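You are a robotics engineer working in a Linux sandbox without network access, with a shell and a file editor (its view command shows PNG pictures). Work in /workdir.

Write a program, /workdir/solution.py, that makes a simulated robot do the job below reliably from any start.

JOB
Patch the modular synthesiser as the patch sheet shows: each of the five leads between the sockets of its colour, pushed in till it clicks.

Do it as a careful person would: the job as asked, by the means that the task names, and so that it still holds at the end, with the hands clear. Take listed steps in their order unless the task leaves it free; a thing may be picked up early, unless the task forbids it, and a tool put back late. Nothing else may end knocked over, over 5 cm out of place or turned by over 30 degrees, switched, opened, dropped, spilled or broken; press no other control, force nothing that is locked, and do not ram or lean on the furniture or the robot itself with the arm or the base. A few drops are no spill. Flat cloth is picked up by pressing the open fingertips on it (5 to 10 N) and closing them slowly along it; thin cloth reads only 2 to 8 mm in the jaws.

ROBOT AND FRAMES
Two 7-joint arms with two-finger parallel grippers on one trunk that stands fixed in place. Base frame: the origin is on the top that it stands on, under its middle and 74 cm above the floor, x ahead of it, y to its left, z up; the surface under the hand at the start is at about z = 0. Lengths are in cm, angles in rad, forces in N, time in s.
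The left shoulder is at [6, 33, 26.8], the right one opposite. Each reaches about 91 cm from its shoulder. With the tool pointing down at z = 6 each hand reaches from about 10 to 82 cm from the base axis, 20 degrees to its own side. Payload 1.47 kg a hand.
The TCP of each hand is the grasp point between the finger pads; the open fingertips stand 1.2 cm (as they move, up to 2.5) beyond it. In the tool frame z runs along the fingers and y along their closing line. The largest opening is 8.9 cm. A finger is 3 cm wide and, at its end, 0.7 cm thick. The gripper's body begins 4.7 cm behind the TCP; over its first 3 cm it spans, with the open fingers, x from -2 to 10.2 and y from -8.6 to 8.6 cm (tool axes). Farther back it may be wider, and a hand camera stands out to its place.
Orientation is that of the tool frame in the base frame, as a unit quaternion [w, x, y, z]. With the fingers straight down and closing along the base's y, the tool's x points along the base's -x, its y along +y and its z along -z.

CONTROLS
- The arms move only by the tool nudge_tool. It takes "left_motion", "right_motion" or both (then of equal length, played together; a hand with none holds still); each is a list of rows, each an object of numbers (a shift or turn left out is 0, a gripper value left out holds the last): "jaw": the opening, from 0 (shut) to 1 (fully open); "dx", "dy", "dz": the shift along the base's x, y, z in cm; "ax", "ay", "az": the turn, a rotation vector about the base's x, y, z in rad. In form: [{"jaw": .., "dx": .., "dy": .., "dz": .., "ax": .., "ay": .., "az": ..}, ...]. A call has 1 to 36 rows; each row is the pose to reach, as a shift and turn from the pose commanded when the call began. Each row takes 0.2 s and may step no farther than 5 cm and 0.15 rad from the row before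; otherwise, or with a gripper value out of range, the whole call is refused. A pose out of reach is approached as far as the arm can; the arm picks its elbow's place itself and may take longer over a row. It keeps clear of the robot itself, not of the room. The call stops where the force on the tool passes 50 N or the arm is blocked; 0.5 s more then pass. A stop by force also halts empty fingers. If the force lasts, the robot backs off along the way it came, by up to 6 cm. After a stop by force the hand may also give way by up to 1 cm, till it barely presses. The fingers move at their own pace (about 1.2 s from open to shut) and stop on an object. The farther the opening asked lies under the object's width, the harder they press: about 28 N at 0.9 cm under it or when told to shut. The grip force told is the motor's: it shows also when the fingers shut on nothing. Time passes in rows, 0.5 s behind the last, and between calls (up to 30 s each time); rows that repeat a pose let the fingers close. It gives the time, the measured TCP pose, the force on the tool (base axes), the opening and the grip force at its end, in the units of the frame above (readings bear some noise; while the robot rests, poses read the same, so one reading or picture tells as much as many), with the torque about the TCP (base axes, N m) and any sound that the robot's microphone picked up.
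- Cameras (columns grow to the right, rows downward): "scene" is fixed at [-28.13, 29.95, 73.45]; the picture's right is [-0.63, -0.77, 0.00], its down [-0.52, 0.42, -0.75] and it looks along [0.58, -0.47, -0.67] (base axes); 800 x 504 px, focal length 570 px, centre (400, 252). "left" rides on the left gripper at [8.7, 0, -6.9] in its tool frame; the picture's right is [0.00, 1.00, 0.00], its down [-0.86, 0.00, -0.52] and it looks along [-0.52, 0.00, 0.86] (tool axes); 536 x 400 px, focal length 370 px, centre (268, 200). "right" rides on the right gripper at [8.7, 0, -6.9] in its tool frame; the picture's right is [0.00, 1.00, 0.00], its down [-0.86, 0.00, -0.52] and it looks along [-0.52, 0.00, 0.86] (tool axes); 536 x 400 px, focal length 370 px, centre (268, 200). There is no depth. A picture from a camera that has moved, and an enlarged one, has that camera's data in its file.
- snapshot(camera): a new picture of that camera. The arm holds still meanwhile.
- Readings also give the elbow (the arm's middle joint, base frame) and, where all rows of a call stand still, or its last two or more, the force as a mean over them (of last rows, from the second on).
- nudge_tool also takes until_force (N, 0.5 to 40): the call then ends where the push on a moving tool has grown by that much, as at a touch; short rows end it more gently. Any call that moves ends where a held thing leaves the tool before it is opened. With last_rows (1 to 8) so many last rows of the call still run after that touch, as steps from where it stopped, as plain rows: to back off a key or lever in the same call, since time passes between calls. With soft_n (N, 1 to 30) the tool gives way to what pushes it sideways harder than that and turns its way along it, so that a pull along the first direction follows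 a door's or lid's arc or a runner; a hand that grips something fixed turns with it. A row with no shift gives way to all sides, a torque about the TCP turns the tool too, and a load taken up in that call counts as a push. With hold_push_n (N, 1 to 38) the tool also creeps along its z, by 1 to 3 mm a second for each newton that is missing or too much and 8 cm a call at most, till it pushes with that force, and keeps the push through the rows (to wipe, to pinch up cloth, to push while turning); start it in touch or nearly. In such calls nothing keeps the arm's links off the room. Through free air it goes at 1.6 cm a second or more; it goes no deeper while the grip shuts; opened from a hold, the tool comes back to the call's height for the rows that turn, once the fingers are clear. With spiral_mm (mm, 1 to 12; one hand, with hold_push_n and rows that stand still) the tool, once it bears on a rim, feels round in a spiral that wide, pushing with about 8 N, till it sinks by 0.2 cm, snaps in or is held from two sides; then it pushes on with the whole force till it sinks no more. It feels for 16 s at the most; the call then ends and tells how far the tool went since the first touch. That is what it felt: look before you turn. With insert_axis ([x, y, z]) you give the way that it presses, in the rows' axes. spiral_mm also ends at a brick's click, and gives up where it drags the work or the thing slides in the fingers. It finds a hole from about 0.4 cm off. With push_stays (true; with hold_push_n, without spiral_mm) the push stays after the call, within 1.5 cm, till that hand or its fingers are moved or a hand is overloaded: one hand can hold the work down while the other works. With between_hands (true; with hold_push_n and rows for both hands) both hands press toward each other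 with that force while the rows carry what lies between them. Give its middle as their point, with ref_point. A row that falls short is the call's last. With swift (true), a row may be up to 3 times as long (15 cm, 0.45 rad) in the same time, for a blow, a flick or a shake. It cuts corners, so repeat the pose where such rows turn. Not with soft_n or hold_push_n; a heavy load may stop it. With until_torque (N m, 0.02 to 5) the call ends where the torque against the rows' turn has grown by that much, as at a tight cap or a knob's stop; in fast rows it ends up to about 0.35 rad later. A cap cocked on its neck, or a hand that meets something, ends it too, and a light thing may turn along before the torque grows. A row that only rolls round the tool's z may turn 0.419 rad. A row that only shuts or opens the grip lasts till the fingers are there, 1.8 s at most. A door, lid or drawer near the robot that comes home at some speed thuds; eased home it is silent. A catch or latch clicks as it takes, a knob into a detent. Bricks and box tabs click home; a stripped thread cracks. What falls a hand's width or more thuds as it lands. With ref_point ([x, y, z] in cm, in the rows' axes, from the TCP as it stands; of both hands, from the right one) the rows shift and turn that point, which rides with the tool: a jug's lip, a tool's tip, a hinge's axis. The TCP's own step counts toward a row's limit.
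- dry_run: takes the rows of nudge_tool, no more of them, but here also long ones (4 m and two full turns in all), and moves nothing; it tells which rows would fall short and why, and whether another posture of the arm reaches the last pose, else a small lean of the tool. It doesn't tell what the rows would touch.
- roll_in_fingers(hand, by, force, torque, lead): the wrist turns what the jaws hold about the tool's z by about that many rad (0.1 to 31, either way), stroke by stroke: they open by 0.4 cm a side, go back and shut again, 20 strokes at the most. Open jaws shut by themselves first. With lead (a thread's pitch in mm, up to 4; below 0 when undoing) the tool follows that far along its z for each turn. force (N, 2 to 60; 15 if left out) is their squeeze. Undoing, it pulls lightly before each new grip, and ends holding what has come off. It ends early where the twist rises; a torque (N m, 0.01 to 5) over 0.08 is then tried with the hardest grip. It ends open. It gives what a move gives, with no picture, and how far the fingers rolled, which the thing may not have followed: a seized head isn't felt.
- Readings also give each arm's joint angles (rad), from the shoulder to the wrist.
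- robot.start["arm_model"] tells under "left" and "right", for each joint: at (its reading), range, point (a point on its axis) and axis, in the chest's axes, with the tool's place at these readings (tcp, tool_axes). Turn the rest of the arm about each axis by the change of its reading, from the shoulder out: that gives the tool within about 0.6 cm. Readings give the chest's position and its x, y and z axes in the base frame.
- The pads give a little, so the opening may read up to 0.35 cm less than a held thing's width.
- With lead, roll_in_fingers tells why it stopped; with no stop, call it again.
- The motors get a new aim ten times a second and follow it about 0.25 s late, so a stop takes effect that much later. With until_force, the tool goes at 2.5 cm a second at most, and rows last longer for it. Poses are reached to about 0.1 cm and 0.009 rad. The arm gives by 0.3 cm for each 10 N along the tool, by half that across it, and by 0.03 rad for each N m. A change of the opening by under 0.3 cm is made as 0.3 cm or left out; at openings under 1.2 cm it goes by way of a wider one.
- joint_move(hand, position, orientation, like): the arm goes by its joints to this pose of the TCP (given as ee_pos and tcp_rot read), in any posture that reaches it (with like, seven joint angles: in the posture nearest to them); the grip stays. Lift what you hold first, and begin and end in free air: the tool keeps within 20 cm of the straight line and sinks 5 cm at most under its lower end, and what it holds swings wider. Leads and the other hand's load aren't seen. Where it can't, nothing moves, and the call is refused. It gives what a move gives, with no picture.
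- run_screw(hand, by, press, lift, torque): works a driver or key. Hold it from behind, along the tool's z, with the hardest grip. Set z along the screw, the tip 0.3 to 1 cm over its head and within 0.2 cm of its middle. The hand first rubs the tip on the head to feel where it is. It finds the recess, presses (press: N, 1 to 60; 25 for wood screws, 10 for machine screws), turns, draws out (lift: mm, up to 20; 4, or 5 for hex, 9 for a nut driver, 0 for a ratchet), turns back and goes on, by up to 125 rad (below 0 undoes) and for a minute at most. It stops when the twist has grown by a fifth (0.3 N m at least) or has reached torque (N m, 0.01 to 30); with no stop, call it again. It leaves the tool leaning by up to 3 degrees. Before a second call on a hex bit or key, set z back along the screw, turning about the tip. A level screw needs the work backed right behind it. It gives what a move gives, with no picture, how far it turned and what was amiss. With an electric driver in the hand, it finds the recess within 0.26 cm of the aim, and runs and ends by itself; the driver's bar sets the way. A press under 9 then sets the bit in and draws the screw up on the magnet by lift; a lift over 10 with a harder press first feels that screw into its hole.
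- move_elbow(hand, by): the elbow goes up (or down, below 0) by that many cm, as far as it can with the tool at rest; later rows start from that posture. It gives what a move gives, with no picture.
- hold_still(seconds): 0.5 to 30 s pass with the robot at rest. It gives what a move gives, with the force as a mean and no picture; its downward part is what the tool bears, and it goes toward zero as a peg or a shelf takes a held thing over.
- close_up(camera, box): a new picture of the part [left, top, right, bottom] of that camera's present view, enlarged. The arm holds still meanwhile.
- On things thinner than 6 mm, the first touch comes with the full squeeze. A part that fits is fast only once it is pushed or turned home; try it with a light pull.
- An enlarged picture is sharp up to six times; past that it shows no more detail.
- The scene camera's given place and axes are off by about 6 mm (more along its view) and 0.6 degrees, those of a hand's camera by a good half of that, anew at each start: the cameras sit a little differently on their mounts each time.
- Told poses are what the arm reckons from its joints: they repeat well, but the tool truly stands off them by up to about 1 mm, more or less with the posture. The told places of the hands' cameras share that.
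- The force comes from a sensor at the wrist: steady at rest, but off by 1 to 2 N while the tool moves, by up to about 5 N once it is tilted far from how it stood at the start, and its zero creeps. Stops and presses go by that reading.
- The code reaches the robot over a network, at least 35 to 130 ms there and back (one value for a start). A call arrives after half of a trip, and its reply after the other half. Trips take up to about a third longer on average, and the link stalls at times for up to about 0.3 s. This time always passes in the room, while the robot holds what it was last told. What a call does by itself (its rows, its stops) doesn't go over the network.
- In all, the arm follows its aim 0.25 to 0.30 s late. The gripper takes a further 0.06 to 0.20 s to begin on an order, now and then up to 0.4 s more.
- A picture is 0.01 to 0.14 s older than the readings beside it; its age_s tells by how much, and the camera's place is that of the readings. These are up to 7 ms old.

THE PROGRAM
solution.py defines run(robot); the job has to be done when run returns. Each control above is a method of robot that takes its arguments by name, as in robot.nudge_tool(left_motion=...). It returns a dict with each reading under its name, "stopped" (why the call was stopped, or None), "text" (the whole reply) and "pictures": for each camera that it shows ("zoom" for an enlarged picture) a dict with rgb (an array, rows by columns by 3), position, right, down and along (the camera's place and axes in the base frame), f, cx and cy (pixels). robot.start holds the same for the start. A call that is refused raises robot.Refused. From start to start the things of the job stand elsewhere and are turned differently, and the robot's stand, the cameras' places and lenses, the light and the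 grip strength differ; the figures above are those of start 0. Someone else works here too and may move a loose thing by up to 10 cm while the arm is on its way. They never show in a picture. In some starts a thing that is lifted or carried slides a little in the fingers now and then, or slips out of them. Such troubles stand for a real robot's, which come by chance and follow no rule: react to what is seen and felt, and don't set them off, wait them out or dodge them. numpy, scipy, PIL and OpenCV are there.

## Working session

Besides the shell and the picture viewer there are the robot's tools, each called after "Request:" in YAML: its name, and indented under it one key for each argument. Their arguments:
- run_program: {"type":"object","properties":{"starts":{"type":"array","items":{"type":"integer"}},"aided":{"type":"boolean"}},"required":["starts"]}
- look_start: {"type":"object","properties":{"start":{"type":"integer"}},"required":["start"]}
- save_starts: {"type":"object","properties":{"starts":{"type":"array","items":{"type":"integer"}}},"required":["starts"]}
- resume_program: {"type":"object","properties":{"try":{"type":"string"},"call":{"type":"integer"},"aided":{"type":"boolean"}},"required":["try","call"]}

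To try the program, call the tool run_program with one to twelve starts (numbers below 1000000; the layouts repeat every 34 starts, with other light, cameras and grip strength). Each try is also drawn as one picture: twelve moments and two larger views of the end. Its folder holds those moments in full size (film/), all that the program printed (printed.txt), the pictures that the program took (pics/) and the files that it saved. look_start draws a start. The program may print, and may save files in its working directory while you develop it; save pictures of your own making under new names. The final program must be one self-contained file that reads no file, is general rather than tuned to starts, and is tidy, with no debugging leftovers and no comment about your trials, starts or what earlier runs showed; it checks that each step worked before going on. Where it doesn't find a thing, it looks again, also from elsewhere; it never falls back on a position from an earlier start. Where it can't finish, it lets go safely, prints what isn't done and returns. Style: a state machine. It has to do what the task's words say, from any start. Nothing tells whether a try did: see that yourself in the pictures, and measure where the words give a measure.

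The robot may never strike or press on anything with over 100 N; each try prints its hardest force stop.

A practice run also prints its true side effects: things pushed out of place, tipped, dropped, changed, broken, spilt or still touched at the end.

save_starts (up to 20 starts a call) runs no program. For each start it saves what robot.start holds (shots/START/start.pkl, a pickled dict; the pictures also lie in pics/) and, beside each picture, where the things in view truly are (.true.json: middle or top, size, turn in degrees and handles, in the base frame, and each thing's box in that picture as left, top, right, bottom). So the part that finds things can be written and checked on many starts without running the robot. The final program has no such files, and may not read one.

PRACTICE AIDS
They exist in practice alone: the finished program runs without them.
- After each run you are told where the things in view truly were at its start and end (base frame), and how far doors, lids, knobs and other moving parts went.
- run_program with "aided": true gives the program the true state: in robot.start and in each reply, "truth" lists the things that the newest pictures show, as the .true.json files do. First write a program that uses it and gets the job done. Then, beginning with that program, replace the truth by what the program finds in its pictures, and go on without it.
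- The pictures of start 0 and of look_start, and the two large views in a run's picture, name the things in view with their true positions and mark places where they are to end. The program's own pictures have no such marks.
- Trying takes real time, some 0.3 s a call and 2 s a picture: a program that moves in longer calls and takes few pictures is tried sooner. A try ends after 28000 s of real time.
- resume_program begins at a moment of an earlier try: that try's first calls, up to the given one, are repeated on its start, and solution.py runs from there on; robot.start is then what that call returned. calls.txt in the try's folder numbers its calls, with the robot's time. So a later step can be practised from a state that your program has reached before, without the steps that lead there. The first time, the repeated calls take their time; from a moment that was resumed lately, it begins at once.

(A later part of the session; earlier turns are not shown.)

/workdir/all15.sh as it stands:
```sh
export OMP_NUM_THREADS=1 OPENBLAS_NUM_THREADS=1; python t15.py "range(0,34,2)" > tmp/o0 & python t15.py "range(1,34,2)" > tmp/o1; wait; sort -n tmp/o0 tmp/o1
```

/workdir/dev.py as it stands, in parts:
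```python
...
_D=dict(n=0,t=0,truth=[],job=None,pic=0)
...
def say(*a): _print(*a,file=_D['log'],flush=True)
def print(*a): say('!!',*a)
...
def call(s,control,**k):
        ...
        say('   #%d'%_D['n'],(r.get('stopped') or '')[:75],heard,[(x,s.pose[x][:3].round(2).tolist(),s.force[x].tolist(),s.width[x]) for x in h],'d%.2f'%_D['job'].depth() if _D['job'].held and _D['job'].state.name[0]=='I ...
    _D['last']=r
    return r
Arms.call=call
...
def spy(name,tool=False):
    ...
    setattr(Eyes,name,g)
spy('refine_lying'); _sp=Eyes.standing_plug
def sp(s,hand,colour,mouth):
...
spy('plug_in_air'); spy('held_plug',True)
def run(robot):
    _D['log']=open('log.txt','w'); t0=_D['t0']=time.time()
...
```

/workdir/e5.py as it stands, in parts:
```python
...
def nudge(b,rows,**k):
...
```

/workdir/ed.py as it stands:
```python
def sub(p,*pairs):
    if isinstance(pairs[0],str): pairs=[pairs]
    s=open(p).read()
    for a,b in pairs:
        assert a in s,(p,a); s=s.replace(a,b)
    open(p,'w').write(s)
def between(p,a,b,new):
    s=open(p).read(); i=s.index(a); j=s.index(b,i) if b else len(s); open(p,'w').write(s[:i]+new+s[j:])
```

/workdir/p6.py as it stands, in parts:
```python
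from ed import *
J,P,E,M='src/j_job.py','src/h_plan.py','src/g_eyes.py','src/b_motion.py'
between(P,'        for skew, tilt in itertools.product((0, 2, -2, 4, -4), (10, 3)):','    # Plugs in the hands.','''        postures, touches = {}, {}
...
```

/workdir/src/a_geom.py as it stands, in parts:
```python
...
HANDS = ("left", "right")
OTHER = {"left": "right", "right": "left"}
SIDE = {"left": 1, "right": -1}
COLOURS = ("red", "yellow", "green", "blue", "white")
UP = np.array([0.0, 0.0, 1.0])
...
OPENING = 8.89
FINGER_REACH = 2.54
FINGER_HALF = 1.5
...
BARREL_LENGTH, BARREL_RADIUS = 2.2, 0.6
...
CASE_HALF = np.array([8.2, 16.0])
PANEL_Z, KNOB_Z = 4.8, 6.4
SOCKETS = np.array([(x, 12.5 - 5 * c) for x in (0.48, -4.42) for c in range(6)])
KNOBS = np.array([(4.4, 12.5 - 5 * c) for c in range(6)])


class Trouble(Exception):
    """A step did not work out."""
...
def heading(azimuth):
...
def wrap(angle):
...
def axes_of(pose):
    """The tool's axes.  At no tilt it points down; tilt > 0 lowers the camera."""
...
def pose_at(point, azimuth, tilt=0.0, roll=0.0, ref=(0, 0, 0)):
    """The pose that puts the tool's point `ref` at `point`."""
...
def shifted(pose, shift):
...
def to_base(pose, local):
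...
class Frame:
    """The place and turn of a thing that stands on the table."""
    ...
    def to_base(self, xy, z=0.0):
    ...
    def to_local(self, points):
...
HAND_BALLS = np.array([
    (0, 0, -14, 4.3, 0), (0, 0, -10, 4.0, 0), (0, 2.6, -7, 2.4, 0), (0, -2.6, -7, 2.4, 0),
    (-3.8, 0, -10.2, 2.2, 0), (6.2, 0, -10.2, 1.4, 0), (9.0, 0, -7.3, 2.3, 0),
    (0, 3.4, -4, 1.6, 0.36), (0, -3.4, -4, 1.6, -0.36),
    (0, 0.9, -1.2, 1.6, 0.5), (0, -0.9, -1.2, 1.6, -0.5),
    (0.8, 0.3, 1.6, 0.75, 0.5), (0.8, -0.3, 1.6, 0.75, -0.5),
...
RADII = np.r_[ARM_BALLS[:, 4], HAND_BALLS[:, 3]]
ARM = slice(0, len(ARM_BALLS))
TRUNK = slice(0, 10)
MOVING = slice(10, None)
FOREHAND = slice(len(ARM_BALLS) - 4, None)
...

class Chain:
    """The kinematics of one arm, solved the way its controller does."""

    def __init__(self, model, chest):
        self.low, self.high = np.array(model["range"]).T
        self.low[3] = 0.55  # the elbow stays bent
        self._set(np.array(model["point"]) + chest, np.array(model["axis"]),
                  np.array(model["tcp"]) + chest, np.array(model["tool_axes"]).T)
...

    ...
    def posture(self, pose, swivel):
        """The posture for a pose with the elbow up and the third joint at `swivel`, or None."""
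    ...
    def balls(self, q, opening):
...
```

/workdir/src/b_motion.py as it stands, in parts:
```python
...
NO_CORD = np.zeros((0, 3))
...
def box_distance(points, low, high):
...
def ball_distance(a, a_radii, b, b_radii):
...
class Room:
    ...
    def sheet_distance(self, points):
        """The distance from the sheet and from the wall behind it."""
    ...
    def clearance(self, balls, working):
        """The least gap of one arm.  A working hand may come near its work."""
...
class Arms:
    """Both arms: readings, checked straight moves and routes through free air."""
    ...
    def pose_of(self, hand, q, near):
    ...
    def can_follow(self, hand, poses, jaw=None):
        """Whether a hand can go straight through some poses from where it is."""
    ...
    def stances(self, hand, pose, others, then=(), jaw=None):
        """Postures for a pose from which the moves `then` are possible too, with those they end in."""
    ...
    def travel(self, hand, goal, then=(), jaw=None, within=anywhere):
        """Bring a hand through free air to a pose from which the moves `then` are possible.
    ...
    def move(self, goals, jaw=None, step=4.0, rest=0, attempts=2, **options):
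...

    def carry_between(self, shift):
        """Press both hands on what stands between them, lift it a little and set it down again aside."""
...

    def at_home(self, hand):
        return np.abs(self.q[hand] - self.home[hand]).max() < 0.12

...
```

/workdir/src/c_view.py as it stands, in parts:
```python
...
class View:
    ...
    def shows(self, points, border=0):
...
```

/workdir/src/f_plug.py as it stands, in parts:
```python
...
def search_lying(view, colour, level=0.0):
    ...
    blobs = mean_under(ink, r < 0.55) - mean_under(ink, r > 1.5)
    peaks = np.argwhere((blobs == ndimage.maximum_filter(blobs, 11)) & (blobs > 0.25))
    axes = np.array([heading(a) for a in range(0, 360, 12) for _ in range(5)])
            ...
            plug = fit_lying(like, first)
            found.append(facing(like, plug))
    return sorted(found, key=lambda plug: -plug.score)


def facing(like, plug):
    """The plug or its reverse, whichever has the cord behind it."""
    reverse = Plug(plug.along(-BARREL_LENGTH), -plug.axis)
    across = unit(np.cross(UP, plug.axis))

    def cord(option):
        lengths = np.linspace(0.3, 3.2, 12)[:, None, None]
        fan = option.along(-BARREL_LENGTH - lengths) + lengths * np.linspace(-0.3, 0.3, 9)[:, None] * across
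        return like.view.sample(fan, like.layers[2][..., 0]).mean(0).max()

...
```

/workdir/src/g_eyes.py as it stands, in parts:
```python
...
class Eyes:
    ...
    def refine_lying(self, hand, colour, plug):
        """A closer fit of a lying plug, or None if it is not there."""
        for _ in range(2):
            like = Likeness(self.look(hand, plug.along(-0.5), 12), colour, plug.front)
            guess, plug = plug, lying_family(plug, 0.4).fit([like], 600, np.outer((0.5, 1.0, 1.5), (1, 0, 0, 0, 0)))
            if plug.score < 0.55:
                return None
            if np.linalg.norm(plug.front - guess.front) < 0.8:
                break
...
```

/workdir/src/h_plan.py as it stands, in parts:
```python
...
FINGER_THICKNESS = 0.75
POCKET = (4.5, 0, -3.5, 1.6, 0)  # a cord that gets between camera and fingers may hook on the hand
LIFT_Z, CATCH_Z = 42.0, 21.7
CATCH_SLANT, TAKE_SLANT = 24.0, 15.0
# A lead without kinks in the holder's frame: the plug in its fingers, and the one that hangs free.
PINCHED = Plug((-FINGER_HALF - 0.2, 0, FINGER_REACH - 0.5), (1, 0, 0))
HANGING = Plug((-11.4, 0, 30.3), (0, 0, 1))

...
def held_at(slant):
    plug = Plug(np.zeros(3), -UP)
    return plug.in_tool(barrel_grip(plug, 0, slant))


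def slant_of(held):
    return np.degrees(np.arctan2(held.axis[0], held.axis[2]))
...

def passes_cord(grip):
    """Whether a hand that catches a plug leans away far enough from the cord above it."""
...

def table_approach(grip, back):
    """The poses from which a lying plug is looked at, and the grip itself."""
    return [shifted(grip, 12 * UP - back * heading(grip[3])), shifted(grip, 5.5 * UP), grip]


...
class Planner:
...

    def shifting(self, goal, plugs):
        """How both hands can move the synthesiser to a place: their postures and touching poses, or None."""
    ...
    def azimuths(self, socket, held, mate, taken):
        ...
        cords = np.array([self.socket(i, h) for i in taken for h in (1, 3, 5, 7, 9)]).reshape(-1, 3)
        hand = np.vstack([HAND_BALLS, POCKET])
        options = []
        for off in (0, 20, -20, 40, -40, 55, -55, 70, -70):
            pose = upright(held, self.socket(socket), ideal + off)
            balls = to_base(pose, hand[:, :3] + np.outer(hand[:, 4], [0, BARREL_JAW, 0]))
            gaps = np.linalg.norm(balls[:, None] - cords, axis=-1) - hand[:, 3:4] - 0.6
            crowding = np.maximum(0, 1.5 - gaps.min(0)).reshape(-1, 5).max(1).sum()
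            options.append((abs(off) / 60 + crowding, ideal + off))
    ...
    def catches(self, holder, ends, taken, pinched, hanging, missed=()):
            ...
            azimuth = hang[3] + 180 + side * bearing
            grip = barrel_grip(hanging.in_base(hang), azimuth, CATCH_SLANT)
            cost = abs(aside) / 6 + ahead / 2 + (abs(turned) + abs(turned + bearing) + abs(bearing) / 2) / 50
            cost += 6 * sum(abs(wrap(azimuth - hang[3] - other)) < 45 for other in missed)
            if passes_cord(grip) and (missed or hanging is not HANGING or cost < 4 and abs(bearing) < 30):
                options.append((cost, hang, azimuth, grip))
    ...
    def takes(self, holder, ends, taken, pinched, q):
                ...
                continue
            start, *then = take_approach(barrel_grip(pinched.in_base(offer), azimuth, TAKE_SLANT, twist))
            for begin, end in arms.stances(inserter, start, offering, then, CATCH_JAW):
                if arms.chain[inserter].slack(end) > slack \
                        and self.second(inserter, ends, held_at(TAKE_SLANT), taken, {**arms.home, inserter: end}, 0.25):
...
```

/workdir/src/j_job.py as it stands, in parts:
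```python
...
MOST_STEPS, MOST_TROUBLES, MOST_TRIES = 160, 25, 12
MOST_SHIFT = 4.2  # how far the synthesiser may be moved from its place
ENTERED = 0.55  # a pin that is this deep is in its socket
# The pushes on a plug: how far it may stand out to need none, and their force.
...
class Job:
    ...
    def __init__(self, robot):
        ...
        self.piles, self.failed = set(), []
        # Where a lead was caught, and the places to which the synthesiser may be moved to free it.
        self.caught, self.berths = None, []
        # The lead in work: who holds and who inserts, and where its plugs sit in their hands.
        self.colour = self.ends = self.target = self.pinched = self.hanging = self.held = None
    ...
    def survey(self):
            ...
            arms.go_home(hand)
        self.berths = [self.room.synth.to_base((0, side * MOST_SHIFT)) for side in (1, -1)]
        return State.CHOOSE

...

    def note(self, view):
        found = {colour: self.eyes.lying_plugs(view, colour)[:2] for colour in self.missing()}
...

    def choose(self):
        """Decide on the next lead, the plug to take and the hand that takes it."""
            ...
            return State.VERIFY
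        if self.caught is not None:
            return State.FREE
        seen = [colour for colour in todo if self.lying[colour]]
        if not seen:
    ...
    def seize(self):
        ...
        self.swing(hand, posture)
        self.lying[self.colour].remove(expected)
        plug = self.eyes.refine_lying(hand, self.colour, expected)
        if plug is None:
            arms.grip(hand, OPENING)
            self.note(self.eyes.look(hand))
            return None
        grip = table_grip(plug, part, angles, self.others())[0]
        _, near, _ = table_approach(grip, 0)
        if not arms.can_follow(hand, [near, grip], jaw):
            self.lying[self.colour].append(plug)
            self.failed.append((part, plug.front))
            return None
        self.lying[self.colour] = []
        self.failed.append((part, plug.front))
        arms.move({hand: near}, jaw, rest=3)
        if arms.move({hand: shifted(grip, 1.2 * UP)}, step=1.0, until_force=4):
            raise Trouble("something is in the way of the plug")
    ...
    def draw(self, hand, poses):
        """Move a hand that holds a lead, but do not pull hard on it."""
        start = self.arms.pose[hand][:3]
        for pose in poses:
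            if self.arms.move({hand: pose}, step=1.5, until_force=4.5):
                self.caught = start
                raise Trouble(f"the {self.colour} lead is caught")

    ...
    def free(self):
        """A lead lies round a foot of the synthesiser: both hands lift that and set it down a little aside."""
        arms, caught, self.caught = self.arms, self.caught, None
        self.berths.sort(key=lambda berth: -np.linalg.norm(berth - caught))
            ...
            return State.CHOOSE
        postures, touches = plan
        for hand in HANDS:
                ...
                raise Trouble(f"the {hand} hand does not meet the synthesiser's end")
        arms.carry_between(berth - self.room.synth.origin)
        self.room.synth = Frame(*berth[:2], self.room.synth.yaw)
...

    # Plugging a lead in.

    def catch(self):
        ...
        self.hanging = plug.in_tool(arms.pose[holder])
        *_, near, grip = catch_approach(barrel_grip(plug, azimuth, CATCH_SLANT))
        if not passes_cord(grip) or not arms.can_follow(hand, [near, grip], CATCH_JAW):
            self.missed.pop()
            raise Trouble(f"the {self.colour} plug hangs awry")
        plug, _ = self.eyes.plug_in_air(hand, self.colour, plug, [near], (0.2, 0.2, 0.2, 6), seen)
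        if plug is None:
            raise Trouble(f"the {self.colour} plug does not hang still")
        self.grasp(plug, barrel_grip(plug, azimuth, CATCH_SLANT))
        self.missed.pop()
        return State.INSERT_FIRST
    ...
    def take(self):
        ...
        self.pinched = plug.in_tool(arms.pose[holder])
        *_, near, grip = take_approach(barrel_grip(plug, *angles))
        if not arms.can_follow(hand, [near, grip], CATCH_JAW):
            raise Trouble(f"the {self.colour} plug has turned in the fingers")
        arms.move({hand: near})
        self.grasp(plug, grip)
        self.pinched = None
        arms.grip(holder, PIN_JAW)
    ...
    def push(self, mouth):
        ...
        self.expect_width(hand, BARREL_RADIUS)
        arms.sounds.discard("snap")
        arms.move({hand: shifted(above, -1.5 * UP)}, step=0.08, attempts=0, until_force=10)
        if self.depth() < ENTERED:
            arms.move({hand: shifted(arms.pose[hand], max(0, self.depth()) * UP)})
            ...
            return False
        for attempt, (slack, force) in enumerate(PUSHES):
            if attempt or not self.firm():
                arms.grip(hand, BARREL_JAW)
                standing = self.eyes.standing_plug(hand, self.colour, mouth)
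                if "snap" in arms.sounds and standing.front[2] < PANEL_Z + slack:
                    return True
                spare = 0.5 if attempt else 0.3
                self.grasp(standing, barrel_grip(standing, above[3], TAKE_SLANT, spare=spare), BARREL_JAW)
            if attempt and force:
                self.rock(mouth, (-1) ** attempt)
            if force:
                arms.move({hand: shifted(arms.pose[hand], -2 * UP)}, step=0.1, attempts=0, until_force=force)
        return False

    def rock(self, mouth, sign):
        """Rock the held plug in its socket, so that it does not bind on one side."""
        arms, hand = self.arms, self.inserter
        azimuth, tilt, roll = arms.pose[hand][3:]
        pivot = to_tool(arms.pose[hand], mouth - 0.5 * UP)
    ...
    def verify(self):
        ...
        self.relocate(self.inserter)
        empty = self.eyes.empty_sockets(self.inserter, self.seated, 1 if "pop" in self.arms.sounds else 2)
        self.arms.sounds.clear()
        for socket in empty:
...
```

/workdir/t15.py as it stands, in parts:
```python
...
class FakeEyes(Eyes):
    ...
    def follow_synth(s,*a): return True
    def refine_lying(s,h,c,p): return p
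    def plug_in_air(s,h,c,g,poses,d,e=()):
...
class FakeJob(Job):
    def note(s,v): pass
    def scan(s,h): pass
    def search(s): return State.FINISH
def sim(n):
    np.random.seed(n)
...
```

View /workdir/tmp/a.png

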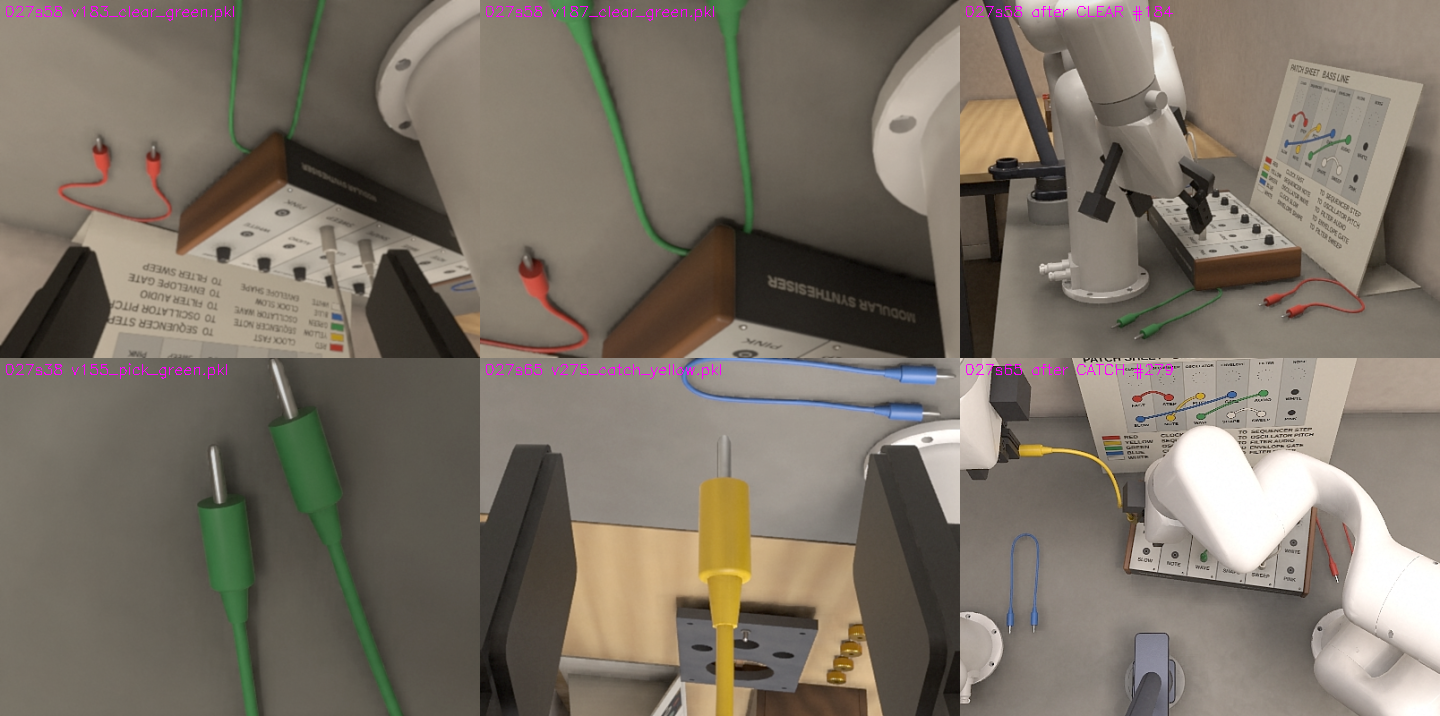

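```bash
cd /workdir && cat > p7.py <<'E'
from ed import *
A,B,F,G,H,J=['src/%s.py'%n for n in('a_geom','b_motion','f_plug','g_eyes','h_plan','j_job')]
sub(A,'''KNOBS = np.array([(4.4, 12.5 - 5 * c) for c in range(6)])
''','''KNOBS = np.array([(4.4, 12.5 - 5 * c) for c in range(6)])
FEET = np.array([(x, y) for x in (-6.3, 6.3) for y in (-13.7, 13.7)])
''')
sub(A,'''        self.low[3] = 0.55  # the elbow stays bent
''','''        self.low[3], self.high[3] = 0.55, 3.04  # the elbow is neither stretched nor fully folded
''')
sub(A,'''class Chain:''','''def hand_balls(pose, opening):
    return to_base(pose, HAND_BALLS[:, :3] + np.outer(HAND_BALLS[:, 4], [0, opening, 0]))


class Chain:''')
between(B,'    def carry_between(','    def at_home(','''    def nudge(self, shifts, step=1.0):
        """Shift hands from where they were told to be, however a load bends them."""
        count = max(int(np.ceil(np.linalg.norm(shift) / step)) for shift in shifts.values())
        reply = self.call("nudge_tool", **{
            hand + "_motion": [dict(zip(("dx", "dy", "dz"), map(float, shift * share)))
                               for share in np.linspace(0, 1, max(1, count) + 1)[1:]]
            for hand, shift in shifts.items()})
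        if reply["stopped"]:
            raise Trouble(reply["stopped"])

    def press(self, hand, zero, force, travel):
        """Push down in small steps till it clicks home, giving way to what pushes the tool sideways.

        `zero` is the force read without a load.  It ends at a force, or after so much travel.
        """
        start, bent, pushing = self.pose[hand][:3], np.zeros(3), 0
        for _ in range(24):
            load = self.force[hand] - zero
            home = "snap" in self.sounds and pushing and load[2] > max(pushing, 16)
            if home or load[2] > force or start[2] - self.pose[hand][2] > travel:
                break
            step = np.r_[np.clip(0.012 * load[:2], -0.1, 0.1), -0.16 if load[2] < 15 else -0.1]
            pushing = "snap" in self.sounds and load[2] + 1.5
            self.nudge({hand: step})
            bent += step
        self.nudge({hand: self.pose[hand][:3] - start - bent})

    def carry_between(self, inward, shift):
        """Squeeze what both hands touch, lift it a little and set it down again aside."""
        zero = dict(self.force)
        for _ in range(8):
            squeeze = min((zero[hand] - self.force[hand]) @ inward[hand] for hand in HANDS)
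            if squeeze > 17:
                break
            self.nudge({hand: (0.2 if squeeze < 6 else 0.08) * inward[hand] for hand in HANDS}, 0.1)
        else:
            raise Trouble("the hands get no hold on the synthesiser")
        for way, step in ((2.5 * UP, 0.4), (shift, 0.5), (-2.0 * UP, 0.4), (-0.5 * UP, 0.1)):
            self.nudge(dict.fromkeys(HANDS, way), step)
        self.nudge({hand: -2 * inward[hand] for hand in HANDS}, 0.25)

''')
# finding
sub(F,'blobs == ndimage.maximum_filter(blobs, 11)','blobs == ndimage.maximum_filter(blobs, 7)')
sub(F,'''            found.append(facing(like, plug))
    return sorted(found, key=lambda plug: -plug.score)
''','''            found.append(facing(like, plug))
    return distinct(sorted(found, key=lambda plug: -plug.score), 1.15)


def distinct(plugs, apart):
    """The plugs that lie at least so far from those before them."""
    kept = []
    for plug in plugs:
        if all(np.linalg.norm(plug.along(-BARREL_LENGTH / 2) - other.along(-BARREL_LENGTH / 2)) > apart
               for other in kept):
            kept.append(plug)
    return kept
''')
sub(G,'''        """A closer fit of a lying plug, or None if it is not there."""
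        for _ in range(2):
            like = Likeness(self.look(hand, plug.along(-0.5), 12), colour, plug.front)
''','''        """A closer fit of a lying plug (None if it is not there), and the picture."""
        for _ in range(2):
            like = Likeness(self.look(hand, plug.along(-0.3), 13), colour, plug.front)
''')
sub(G,'''            if plug.score < 0.55:
                return None
''','''            if plug.score < 0.55:
                return None, like.view
''')
sub(G,'''                break
        return plug

    def plug_in_air''','''                break
        return plug, like.view

    def plug_in_air''')
# planning
sub(H,'''    return [shifted(grip, 12 * UP - back * heading(grip[3])), shifted(grip, 5.5 * UP), grip]
''','''    ahead = 11 * np.tan(np.radians(max(0, grip[4]))) - back
    return [shifted(grip, 12 * UP + ahead * heading(grip[3])), shifted(grip, 5.5 * UP), grip]
''')
between(H,'def passes_cord(','def table_approach(','''def catch_grip(plug, azimuth):
    """The pose that takes a hanging plug and leans well away from the cord above it, or None."""
    grips = (barrel_grip(plug, azimuth, CATCH_SLANT + more) for more in (0, 2, 4))
    return first(grip for grip in grips if axes_of(grip)[2, 2] > -np.cos(np.radians(22)))


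def take_grip(plug, angles, offer):
    """The pose that takes a plug from the other hand and keeps clear of that hand's fingers, or None."""
    grips = (barrel_grip(plug, *angles, spare) for spare in (0.2, 0.45, 0.7))
    radii = HAND_BALLS[:, 3]
    return first(grip for grip in grips
                 if ball_distance(hand_balls(grip, BARREL_JAW), radii, hand_balls(offer, 0.4), radii) > 0.55)


def lead_line(plugs):
    """Points along the middle of the loop that a lead's cord makes behind its plugs."""
    if not plugs or np.linalg.norm(plugs[0].front - plugs[-1].front) > 7 or plugs[0].axis @ plugs[-1].axis < 0.8:
        return NO_CORD
    return np.mean([plug.along(-np.arange(1, 16, 0.5)[:, None]) for plug in plugs], 0) * (1, 1, 0)


def foot_gap(synth, points):
    """How far the synthesiser's feet stand from some points."""
    return np.linalg.norm(synth.to_base(FEET)[:, None] - points, axis=-1).min(initial=99)


''')
sub(H,'''            grip = barrel_grip(hanging.in_base(hang), azimuth, CATCH_SLANT)
''','''            grip = catch_grip(hanging.in_base(hang), azimuth)
''')
sub(H,'if passes_cord(grip) and (missed','if grip is not None and (missed')
sub(H,'''            start, *then = take_approach(barrel_grip(pinched.in_base(offer), azimuth, TAKE_SLANT, twist))
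            for begin, end in arms.stances(inserter, start, offering, then, CATCH_JAW):
''','''            grip = take_grip(pinched.in_base(offer), (azimuth, TAKE_SLANT, twist), offer)
            if grip is None:
                continue
            start, *then = take_approach(grip)
            for begin, end in arms.stances(inserter, start, offering, then, CATCH_JAW):
''')
sub(H,'''        hand = np.vstack([HAND_BALLS, POCKET])
''','''        radii = np.r_[HAND_BALLS[:, 3], POCKET[3]]
''')
sub(H,'''            balls = to_base(pose, hand[:, :3] + np.outer(hand[:, 4], [0, BARREL_JAW, 0]))
            gaps = np.linalg.norm(balls[:, None] - cords, axis=-1) - hand[:, 3:4] - 0.6
''','''            balls = np.vstack([hand_balls(pose, BARREL_JAW), to_base(pose, POCKET[:3])])
            gaps = np.linalg.norm(balls[:, None] - cords, axis=-1) - radii[:, None] - 0.6
''')
sub(H,'POCKET = (4.5, 0, -3.5, 1.6, 0)','POCKET = (4.5, 0, -3.5, 1.6)')
sub(H,'''    def shifting(self, goal, plugs):''','''    def berths(self, home, loops):
        """Places near `home` for the synthesiser where its feet stand clear of the leads' loops, best first."""
        options = []
        for distance, azimuth in itertools.product((2.6, MOST_SHIFT), range(0, 360, 30)):
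            berth = Frame(*(home + distance * heading(azimuth))[:2], self.room.synth.yaw)
            gap = foot_gap(berth, loops)
            if gap > SNAG_GAP and self.room.sheet_distance(berth.to_base(1.3 * FEET, 5)).min() > 1:
                options.append((abs(berth.origin[0] - home[0]) / 3 + distance / 10 - min(gap, 5), berth.origin))
        return [place for _, place in sorted(options, key=lambda option: option[0])]

    def shifting(self, goal, plugs):''')
sub(H,'''CATCH_SLANT, TAKE_SLANT = 24.0, 15.0
''','''CATCH_SLANT, TAKE_SLANT = 24.0, 15.0
MOST_SHIFT = 4.2  # how far the synthesiser may be moved from its place
SNAG_GAP = 3.4  # a foot that stands nearer to the middle of a lead's loop may catch it
''')
# job
sub(J,'MOST_SHIFT = 4.2  # how far the synthesiser may be moved from its place\n','')
sub(J,'''        # Where a lead was caught, and the places to which the synthesiser may be moved to free it.
        self.caught, self.berths = None, []
''','''        # The synthesiser's own place, how often it may still be lifted, and the line of a lead that is caught.
        self.place, self.lifts, self.caught = None, 3, NO_CORD
''')
sub(J,'''        self.berths = [self.room.synth.to_base((0, side * MOST_SHIFT)) for side in (1, -1)]
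''','''        self.place = self.room.synth.origin
''')
between(J,'    def note(self, view):','    def choose(','''    def note(self, view, sure=None):
        """Note the plugs that a picture shows.  `sure` is one of the lead in work that is already known."""
        found = {colour: self.eyes.lying_plugs(view, colour)[:2] for colour in self.missing()}
        if sure:
            found[self.colour] = distinct([sure] + found[self.colour], 1.15)[:2]
        self.piles |= tangles(view, found)
        for colour, plugs in found.items():
            for plug in self.lying[colour]:
                if all(np.linalg.norm(plug.front - new.front) > 2.5 for new in plugs):
                    plugs.append(plug)
            self.lying[colour] = plugs[:2]

    def loops(self):
        return np.concatenate([lead_line(self.lying[colour]) for colour in self.missing()] + [self.caught])

''')
sub(J,'''        if self.caught is not None:
            return State.FREE
''','''        if self.lifts and foot_gap(self.room.synth, self.loops()) < SNAG_GAP:
            return State.FREE
''')
between(J,'''        self.lying[self.colour].remove(expected)''','''        arms.move({hand: near}, jaw, rest=3)''','''        self.lying[self.colour].remove(expected)
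        foreseen = table_grip(expected, part, angles, self.others())[1]
        plug, view = self.eyes.refine_lying(hand, self.colour, expected)
        self.failed.append((part, (plug or expected).front))
        if plug is None:
            arms.grip(hand, OPENING)
            self.note(self.eyes.look(hand))
            return None
        self.note(view, plug)
        grip, overlap = table_grip(plug, part, angles, [other for other in self.others() if other is not plug])
        _, near, _ = table_approach(grip, 0)
        if overlap > foreseen + 0.1 or part == "pin" and plug.neighbours \\
                or not arms.can_follow(hand, [near, grip], jaw):
            return None
        self.lying[self.colour] = []
''')
sub(J,'''        start = self.arms.pose[hand][:3]
        for pose in poses:
            if self.arms.move({hand: pose}, step=1.5, until_force=4.5):
                self.caught = start
''','''        start = self.arms.pose[hand][:3] * (1, 1, 0)
        for pose in poses:
            if self.arms.move({hand: pose}, step=1.5, until_force=4.5):
                foot = min(self.room.synth.to_base(FEET), key=lambda foot: np.linalg.norm(foot - start))
                if np.linalg.norm(foot - start) < 22:
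                    self.caught = np.linspace(start, foot, 20)
''')
between(J,'''        arms, caught, self.caught = self.arms, self.caught, None''','''        postures, touches = plan''','''        arms, loops = self.arms, self.loops()
        self.lifts, self.caught = self.lifts - 1, NO_CORD
        for berth in self.plan.berths(self.place, loops):
            plan = self.plan.shifting(berth, self.others())
            if plan:
                break
        else:
            return State.CHOOSE
''')
between(J,'''        arms.carry_between(berth''','''    # Plugging a lead in.''','''        for colour, plugs in self.lying.items():
            if foot_gap(self.room.synth, lead_line(plugs)) < SNAG_GAP:
                self.lying[colour] = []
        arms.carry_between({hand: -heading(touch[3]) for hand, touch in touches.items()},
                           berth - self.room.synth.origin)
        self.room.synth = Frame(*berth[:2], self.room.synth.yaw)
        arms.move({hand: shifted(arms.pose[hand], 14 * UP) for hand in HANDS}, step=2.5, attempts=0)
        return State.SEARCH

''')
sub(J,'''        *_, near, grip = catch_approach(barrel_grip(plug, azimuth, CATCH_SLANT))
        if not passes_cord(grip) or not arms.can_follow(hand, [near, grip], CATCH_JAW):
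''','''        grip = catch_grip(plug, azimuth)
        if grip is None or not arms.can_follow(hand, catch_approach(grip)[2:], CATCH_JAW):
''')
sub(J,'''        plug, _ = self.eyes.plug_in_air(hand, self.colour, plug, [near], (0.2, 0.2, 0.2, 6), seen)
''','''        slant = slant_of(plug.in_tool(grip))
        plug, _ = self.eyes.plug_in_air(hand, self.colour, plug, catch_approach(grip)[2:3], (0.2, 0.2, 0.2, 6), seen)
''')
sub(J,'''        self.grasp(plug, barrel_grip(plug, azimuth, CATCH_SLANT))
''','''        self.grasp(plug, barrel_grip(plug, azimuth, max(slant, CATCH_SLANT)))
''')
sub(J,'''        *_, near, grip = take_approach(barrel_grip(plug, *angles))
        if not arms.can_follow(hand, [near, grip], CATCH_JAW):
            raise Trouble(f"the {self.colour} plug has turned in the fingers")
        arms.move({hand: near})
        self.grasp(plug, grip)
''','''        grip = take_grip(plug, angles, arms.pose[holder])
        if grip is None or not arms.can_follow(hand, take_approach(grip)[3:], BARREL_JAW):
            raise Trouble(f"the {self.colour} plug has turned in the fingers")
        arms.move({hand: take_approach(grip)[3]}, BARREL_JAW)
        self.grasp(plug, grip, BARREL_JAW)
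''')
between(J,'''        for attempt, (slack, force) in enumerate(PUSHES):''','''    def rock(''','''        for attempt, (slack, force) in enumerate(PUSHES):
            if attempt or not self.firm():
                arms.grip(hand, BARREL_JAW)
                standing = self.eyes.standing_plug(hand, self.colour, mouth)
                if "snap" in arms.sounds and standing.front[2] < PANEL_Z + slack:
                    return True
                grip = barrel_grip(standing, above[3], TAKE_SLANT, spare=0.5 if attempt else 0.3)
                arms.move({hand: grip}, step=1.0)
                self.held, zero = between_pads(standing.in_tool(arms.pose[hand])), arms.force[hand]
                arms.grip(hand, 0)
                self.expect_width(hand, BARREL_RADIUS)
            if attempt and force:
                self.rock(mouth, (-1) ** attempt)
            if force:
                arms.press(hand, zero, force, lowest_corner(arms.pose[hand]) - PANEL_Z)
        return False

''')
sub(J,'''        arms.sounds.discard("snap")
''','''        arms.sounds.discard("snap")
        zero = arms.force[hand]
''')
sub(J,'''        empty = self.eyes.empty_sockets(self.inserter, self.seated, 1 if "pop" in self.arms.sounds else 2)
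''','''        empty = self.eyes.empty_sockets(self.inserter, self.seated, 1 if "pop" in self.arms.sounds else 3)
''')
sub('dev.py',"spy('refine_lying')","spy('refine_lying')")
sub('dev.py',"""    _D['last']=r
""","""    if _D.get('trace') and control=='nudge_tool': _D['trace'](r,k)
    _D['last']=r
""")
sub('dev.py',"def run(robot):","""_press=Arms.press; _carry=Arms.carry_between
def press(s,hand,zero,force,travel):
    j=_D['job']; out=[]; m0=np.array(_D['last'][hand+'_moment'])
    def tr(r,k):
        F=s.force[hand]-zero; mouth=j.held.in_base(s.pose[hand]).front; mouth[2]=PANEL_Z-.4
        M=np.array(r[hand+'_moment'])-m0+np.cross(s.pose[hand][:3]-mouth,F)/100
        out.append('%.2f[%.0f %.0f %.0f|%.0f %.0f]%s'%(j.depth(),*F,*(100*M[:2]),'!' if 'snap' in r['text'] else ''))
    _D['trace']=tr
    try: _press(s,hand,zero,force,travel)
    finally: _D['trace']=None; say('   PRESS az%.0f'%wrap(s.pose[hand][3]),' '.join(out))
def carry(s,inward,shift):
    z=dict(s.force); say('   CARRY',shift,{h:s.pose[h].round(1) for h in HANDS})
    _D['trace']=lambda r,k:say('     ',*[(s.pose[h][:3],s.force[h]-z[h]) for h in HANDS])
    try: _carry(s,inward,shift)
    finally: _D['trace']=None
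Arms.press=press; Arms.carry_between=carry
LEADS=None
_missing=Job.missing; _free=Job.free; _choose=Job.choose
def free(s):
    s.firsts=getattr(s,'firsts',[])+[c for c in COLOURS if foot_gap(s.room.synth,lead_line(s.lying[c]))<SNAG_GAP]; say('   snag',s.firsts,'%.1f'%foot_gap(s.room.synth,s.loops())); return _free(s)
def missing(s):
    m=_missing(s); return sorted(m,key=lambda c:c not in getattr(s,'firsts',[])) if LEADS else m
def choose(s): return State.DONE if LEADS and len(s.seated)>=2*LEADS else _choose(s)
Job.free=free; Job.missing=missing; Job.choose=choose
def run(robot):""")
sub('t15.py',"def refine_lying(s,h,c,p): return p","def refine_lying(s,h,c,p): return p,None")
sub('t15.py',"    def note(s,v): pass","    def note(s,v,sure=None): pass\n    def free(s):\n        b=first(b for b in s.plan.berths(s.place,s.loops()) if s.plan.shifting(b,s.others())); s.lifts=0; print('  FREE',None if b is None else (b-s.place,round(foot_gap(Frame(*b[:2],s.room.synth.yaw),s.loops()),1)),end='')\n        if b is not None: s.room.synth=Frame(*b[:2],s.room.synth.yaw)\n        return State.CHOOSE")
sub('t15.py',"def sim(n):","Arms.press=lambda s,*a:None\ndef sim(n):")
E
python p7.py && grep -n "passes_cord" src/*.py; sed -i 's/ | sort -n tmp\/o0 tmp\/o1//' all15.sh; (time bash all15.sh) 2>&1 | cut -c1-200
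```

```text
  FREE (array([ 0. , -4.2,  0. ]), np.float64(4.0)) 4  *wL0/-38 wL *gR0/-38 gR *yL0/-38 yR rR *bL0/-25 bL0/-8 | 660s 344c gap 0.1 cpu 18
  FREE (array([ 0. , -4.2,  0. ]), np.float64(4.4)) 2  *wL0/-38^ wL0/-8 *gR0/-25 gR *yL0/-38 yR *rR0/-25^ rR !! INSERT_FIRST the left hand fell short @438 | 530s 270c gap 0.2 cpu 35
  FREE (array([ 0. , -4.2,  0. ]), np.float64(4.7))11  wL0/-8 *gR-12/-38 gR yR rR *bL0/-25 bR | 616s 329c gap 0.5 cpu 15
  FREE (array([-1.3 , -2.25,  0.  ]), np.float64(4.6))31  wL9/-8 gR yL *rR0/-25^ !! PUT_BACK there is no way to lift the lead @581 | 347s 183c gap 0.2 cpu 31
  FREE (array([0. , 2.6, 0. ]), np.float64(5.0))25  wL *gR0/-38 gR yL9/0 *rR0/-25 rR bR9/0 | 599s 310c gap 0.1 cpu 20
  FREE (array([0. , 4.2, 0. ]), np.float64(5.1))24  *wL0/-38 wL *gR0/37 gR *yR yL rR bR | 643s 339c gap -2.4 cpu 21
  FREE (array([1.3 , 2.25, 0.  ]), np.float64(3.9))12  wL16/-8 *gR0/-38 gR yL rR9/0 *bL0/-25^ bR | 633s 321c gap 0.2 cpu 64
  FREE None32  *wL0/-25 wL gR0/-8 yR *rR0/-38 rR *bL0/37 bR | 627s 331c gap 0.5 cpu 39
 0  wL *gR0/-38 gR yR9/0 rR bR | 585s 311c gap -2.3 cpu 33
 1  wL gR yR *rR0/-38 rR *bL0/-38 bR | 606s 313c gap 0.5 cpu 14
 3  *gR0/-38 gR yR0/-8 *rR0/-38^ rL-9/0 *bL0/-25^ bR | 584s 298c gap 0.1 cpu 79
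 5  *wL0/-38 wL0/-8 *gR0/-38 gR yL *rR0/-25 rR bL0/-8 | 619s 321c gap 0.1 cpu 23
 6  wL *gR0/-25 gR yL rR bR | 570s 298c gap 0.1 cpu 23
 7  *wL0/-38 wL *gR0/25^ gL yR rR bR | 636s 333c gap -2.0 cpu 40
 8  wL0/-8 *gR0/-38 gR yL *rR0/-38^ rR-9/-8 bL0/-8 bL0/-8 | 611s 320c gap 0.1 cpu 27
 9  wL yL rR *bL0/-38 bR | 470s 244c gap 0.2 cpu 11
10  wL0/-8 *gR0/-38 gR yR *rR180/37 rR bR | 597s 315c gap 0.3 cpu 18
13  *wL0/-25 wL *gR0/-38 gR yR *rR0/-25 rR *bL0/37^ bR | 677s 359c gap 0.5 cpu 55
14  *wL0/-25 wR gR *rR0/-25 rR bL9/0 | 502s 260c gap 0.1 cpu 30
15  *wL0/-25 wL *gR0/-25 *gR0/-38 gR yL *rR0/-25 rR *bL0/-38 bL0/-8 | 635s 332c gap 0.2 cpu 28
16  *wL0/-25 wL gR *yL0/-38 yL *rR0/-25 rR *bL0/-25 bL0/-8 | 625s 329c gap 0.2 cpu 26
17  *wL0/-25 wL *gR0/-25 gR yR rR *bL0/-38 bL | 622s 324c gap 0.3 cpu 24
18  wL gR0/-8 *gR180/25 gR yL *rR0/-25 rR *bL0/-38 bR | 622s 326c gap 0.2 cpu 17
19  wL *gR0/-52 gR *yL0/-38^ yR rL *bL^ *bR bR | 700s 356c gap -0.4 cpu 91
20  wL gR yL *bL bL | 473s 246c gap -1.8 cpu 23
21  wL gR0/-8 yL rR *bL0/-38 bR | 574s 299c gap 0.1 cpu 15
22  *wL0/-38 wL *gR0/-38 gR yL rR0/-8 bR | 597s 311c gap 0.2 cpu 24
23  wL9/-8 *gR0/-38 gR yR *rR0/-38 rR *bL0/-38 bR | 634s 329c gap 0.4 cpu 19
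26  *wL0/-38 wL *gR0/-38 gR yL rR bL | 587s 307c gap 0.2 cpu 26
27  wL *gR0/-38 gR yL0/-8 rR *bL0/-38 bL | 583s 305c gap 0.2 cpu 18
28  *wL0/-38 wL16/0 *gR0/-38 gR yR rR0/-8 bR | 608s 321c gap 0.0 cpu 29
29  *wL0/-38 wL *gR180/25 gR *yL0/-38 yL0/-8 *rR0/-25 rR bR16/0 | 636s 334c gap 0.1 cpu 24
30  wL gR0/-8 yR *rR0/-38 rR *bL180/37 bR | 612s 315c gap 0.2 cpu 17
33  *wL0/-25 wL yL rR bL | 466s 243c gap 0.1 cpu 18

real	8m46.390s
user	15m35.095s
sys	0m0.442s
```

```bash
cd /workdir && cat > t64.py <<'E'
from t15 import *
_g=Arms.gap
_n=Kin.nudge_tool
def n2(s,*a,**k):
    b=s.mingap; r=_n(s,*a,**k)
    if s.mingap<min(b,-.3): print('   gap %.1f'%s.mingap,s.job.state.name,[f.name+str(f.lineno) for f in traceback.extract_stack()[-6:-2]],{h:s.a.pose_of(h,s.q[h],0).round(0) for h in HANDS if h+'_motion' in k})
    return r
Kin.nudge_tool=n2
if sys.argv[1]=='a': sim(20)
else:
    n=32; r=Kin(n); j=FakeJob(r); r.bind(j.arms); r.job=j; j.eyes=FakeEyes(j.arms,j.room); j.eyes.l=L[n]
    j.lying.update({c:[Plug(p+.9*heading(az),heading(az)) for p,az in ps] for c,ps in L[n]['plugs'].items()}); j.steps=1; j.survey()
    print(L[n]['synth'],foot_gap(j.room.synth,j.loops()))
    for b in j.plan.berths(j.place,j.loops()):
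        barrels=np.array([p.along(-d) for p in j.others() for d in(0,2.2)]); F=Frame(*b[:2],j.room.synth.yaw)
        print(b-j.place,'%.1f'%foot_gap(F,j.loops()),'%.1f'%box_distance(F.to_local(barrels),np.r_[-CASE_HALF,-9],np.r_[CASE_HALF,9]).min(),bool(j.plan.shifting(b,[])))
    n=31; print(L[n]['synth'],L[n]['plugs']['red'])
E
export OMP_NUM_THREADS=1; python t64.py a & python t64.py b; wait
```

```text
(np.float64(25.83333333333337), np.float64(-8.666666666667282), np.float64(-7.0)) 2.823522668118603
[0.  2.6 0. ] 5.1 7.5 False
[0.  4.2 0. ] 6.6 7.3 False
[1.3  2.25 0.  ] 5.4 8.0 False
[-2.1   3.64  0.  ] 5.1 5.3 False
[2.1  3.64 0.  ] 7.0 9.4 False
[-1.3   2.25  0.  ] 4.2 6.2 False
(np.float64(24.166666666666703), np.float64(-10.333333333333925), np.float64(-8.0)) [(array([ 19.1, -31.5,   0.6]), 193.0), (array([ 20.1, -35.5,   0.6]), 193.0)]
   gap -1.8 INSERT_SECOND ['<module>9', 'sim61', 'insert_second408', 'move256'] {'left': array([ 27., -28.,  21.,  10.,  15.,  -0.])}
20  wL gR yL *bL bL | 473s 246c gap -1.8 cpu 24
```

```bash
cd /workdir && cat > t64.py <<'E'
from t15 import *
_n=Kin.nudge_tool
def parts(a,q,w):
    b={h:a.chain[h].balls(q[h],w[h]) for h in HANDS}; out={}
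    for h in HANDS:
        o=b[OTHER[h]]; out[h]=np.round([a.room.clearance(b[h],True),(a.room.sheet_distance(b[h][MOVING])-RADII[MOVING]).min(),ball_distance(b[h][FOREHAND],RADII[FOREHAND],b[h][TRUNK],RADII[TRUNK])-1.2,ball_distance(b[h][FOREHAND],RADII[FOREHAND],o[TRUNK],RADII[TRUNK])-5.6,ball_distance(b[h][ARM],RADII[ARM],o[ARM],RADII[ARM])-1.5],1)
    return out
def n2(s,*a,**k):
    b=s.mingap; q0=dict(s.q); r=_n(s,*a,**k)
    if s.mingap<min(b,-.3):
        h=s.job.inserter; print('   gap %.1f'%s.mingap,s.job.state.name,s.a.pose_of(h,q0[h],0).round(),s.a.pose_of(h,s.q[h],0).round(),parts(s.a,q0,s.w),parts(s.a,s.q,s.w),len(k[h+'_motion']),k[h+'_motion'][-1])
    return r
Kin.nudge_tool=n2
if sys.argv[1]=='a': sim(20)
else:
    n=32; r=Kin(n); j=FakeJob(r); r.bind(j.arms); r.job=j; j.eyes=FakeEyes(j.arms,j.room); j.eyes.l=L[n]; j.steps=1; j.survey(); a=j.arms; synth=j.room.synth
    for (hand,side),roll in itertools.product(SIDE.items(),(0,10,18,26)):
        touch = pose_at(synth.to_base((0, side * CASE_HALF[1]), 2.7), synth.yaw + 90 * side, 4, -side * roll, ref=(-FINGER_HALF, 0, FINGER_REACH))
        above,beside=cheek_approach(touch)
        print(hand,roll,[None if q is None else (q[3].round(2),round(a.gap({**a.home,hand:q},True,{hand:5},[hand]),1)) for p in(above,beside) for q in [a.chain[hand].posture(p,s) for s in(0,.7,-.7)]])
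E
export OMP_NUM_THREADS=1; python t64.py a & python t64.py b; wait
```

```text
left 0 [(np.float64(2.65), np.float64(8.9)), (np.float64(2.62), np.float64(8.9)), (np.float64(2.63), np.float64(8.9)), (np.float64(2.83), np.float64(1.5)), (np.float64(2.82), np.float64(1.6)), (np.float64(2.83), np.float64(1.5))]
left 10 [(np.float64(2.51), np.float64(7.6)), (np.float64(2.49), np.float64(7.6)), (np.float64(2.51), np.float64(7.6)), (np.float64(2.68), np.float64(1.5)), (np.float64(2.68), np.float64(1.5)), (np.float64(2.69), np.float64(1.5))]
left 18 [(np.float64(2.41), np.float64(5.7)), (np.float64(2.39), np.float64(5.7)), (np.float64(2.41), np.float64(5.7)), (np.float64(2.56), np.float64(1.5)), (np.float64(2.56), np.float64(1.5)), (np.float64(2.56), np.float64(1.5))]
left 26 [(np.float64(2.3), np.float64(2.4)), (np.float64(2.29), np.float64(2.3)), (np.float64(2.3), np.float64(2.3)), (np.float64(2.44), np.float64(-0.1)), (np.float64(2.44), np.float64(-0.1)), (np.float64(2.43), np.float64(-0.1))]
right 0 [None, (np.float64(2.85), np.float64(-1.9)), (np.float64(2.88), np.float64(3.3)), None, None, None]
right 10 [(np.float64(2.84), np.float64(6.2)), (np.float64(2.77), np.float64(0.8)), (np.float64(2.81), np.float64(4.5)), None, None, None]
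right 18 [(np.float64(2.74), np.float64(6.9)), (np.float64(2.7), np.float64(1.8)), (np.float64(2.73), np.float64(5.5)), None, None, None]
right 26 [(np.float64(2.65), np.float64(7.3)), (np.float64(2.62), np.float64(3.0)), (np.float64(2.65), np.float64(6.5)), (np.float64(2.84), np.float64(1.4)), (np.float64(2.83), np.float64(1.4)), (np.float64(2.85), np.float64(1.4))]
   gap -1.8 INSERT_SECOND [ 26. -24.  26. -50. -45.  -0.] [ 27. -28.  21.  10.  15.  -0.] {'left': array([16.1, 16.1, 25. , -1.7,  5.2]), 'right': array([13. , 13. , 19.9, 59.9,  5.2])} {'left': array([ 5.1,  5.1, 30.4,  2.5, 12.5]), 'right': array([13. , 13. , 19.9, 50. , 12.5])} 12 {'dx': 1.274097901081408, 'dy': -3.6348110597993895, 'dz': -5.035973983683672, 'ax': 0.3728745544584014, 'ay': 1.0272694323308003, 'az': 0.9480326772331897}
20  wL gR yL *bL bL | 473s 246c gap -1.8 cpu 23
```

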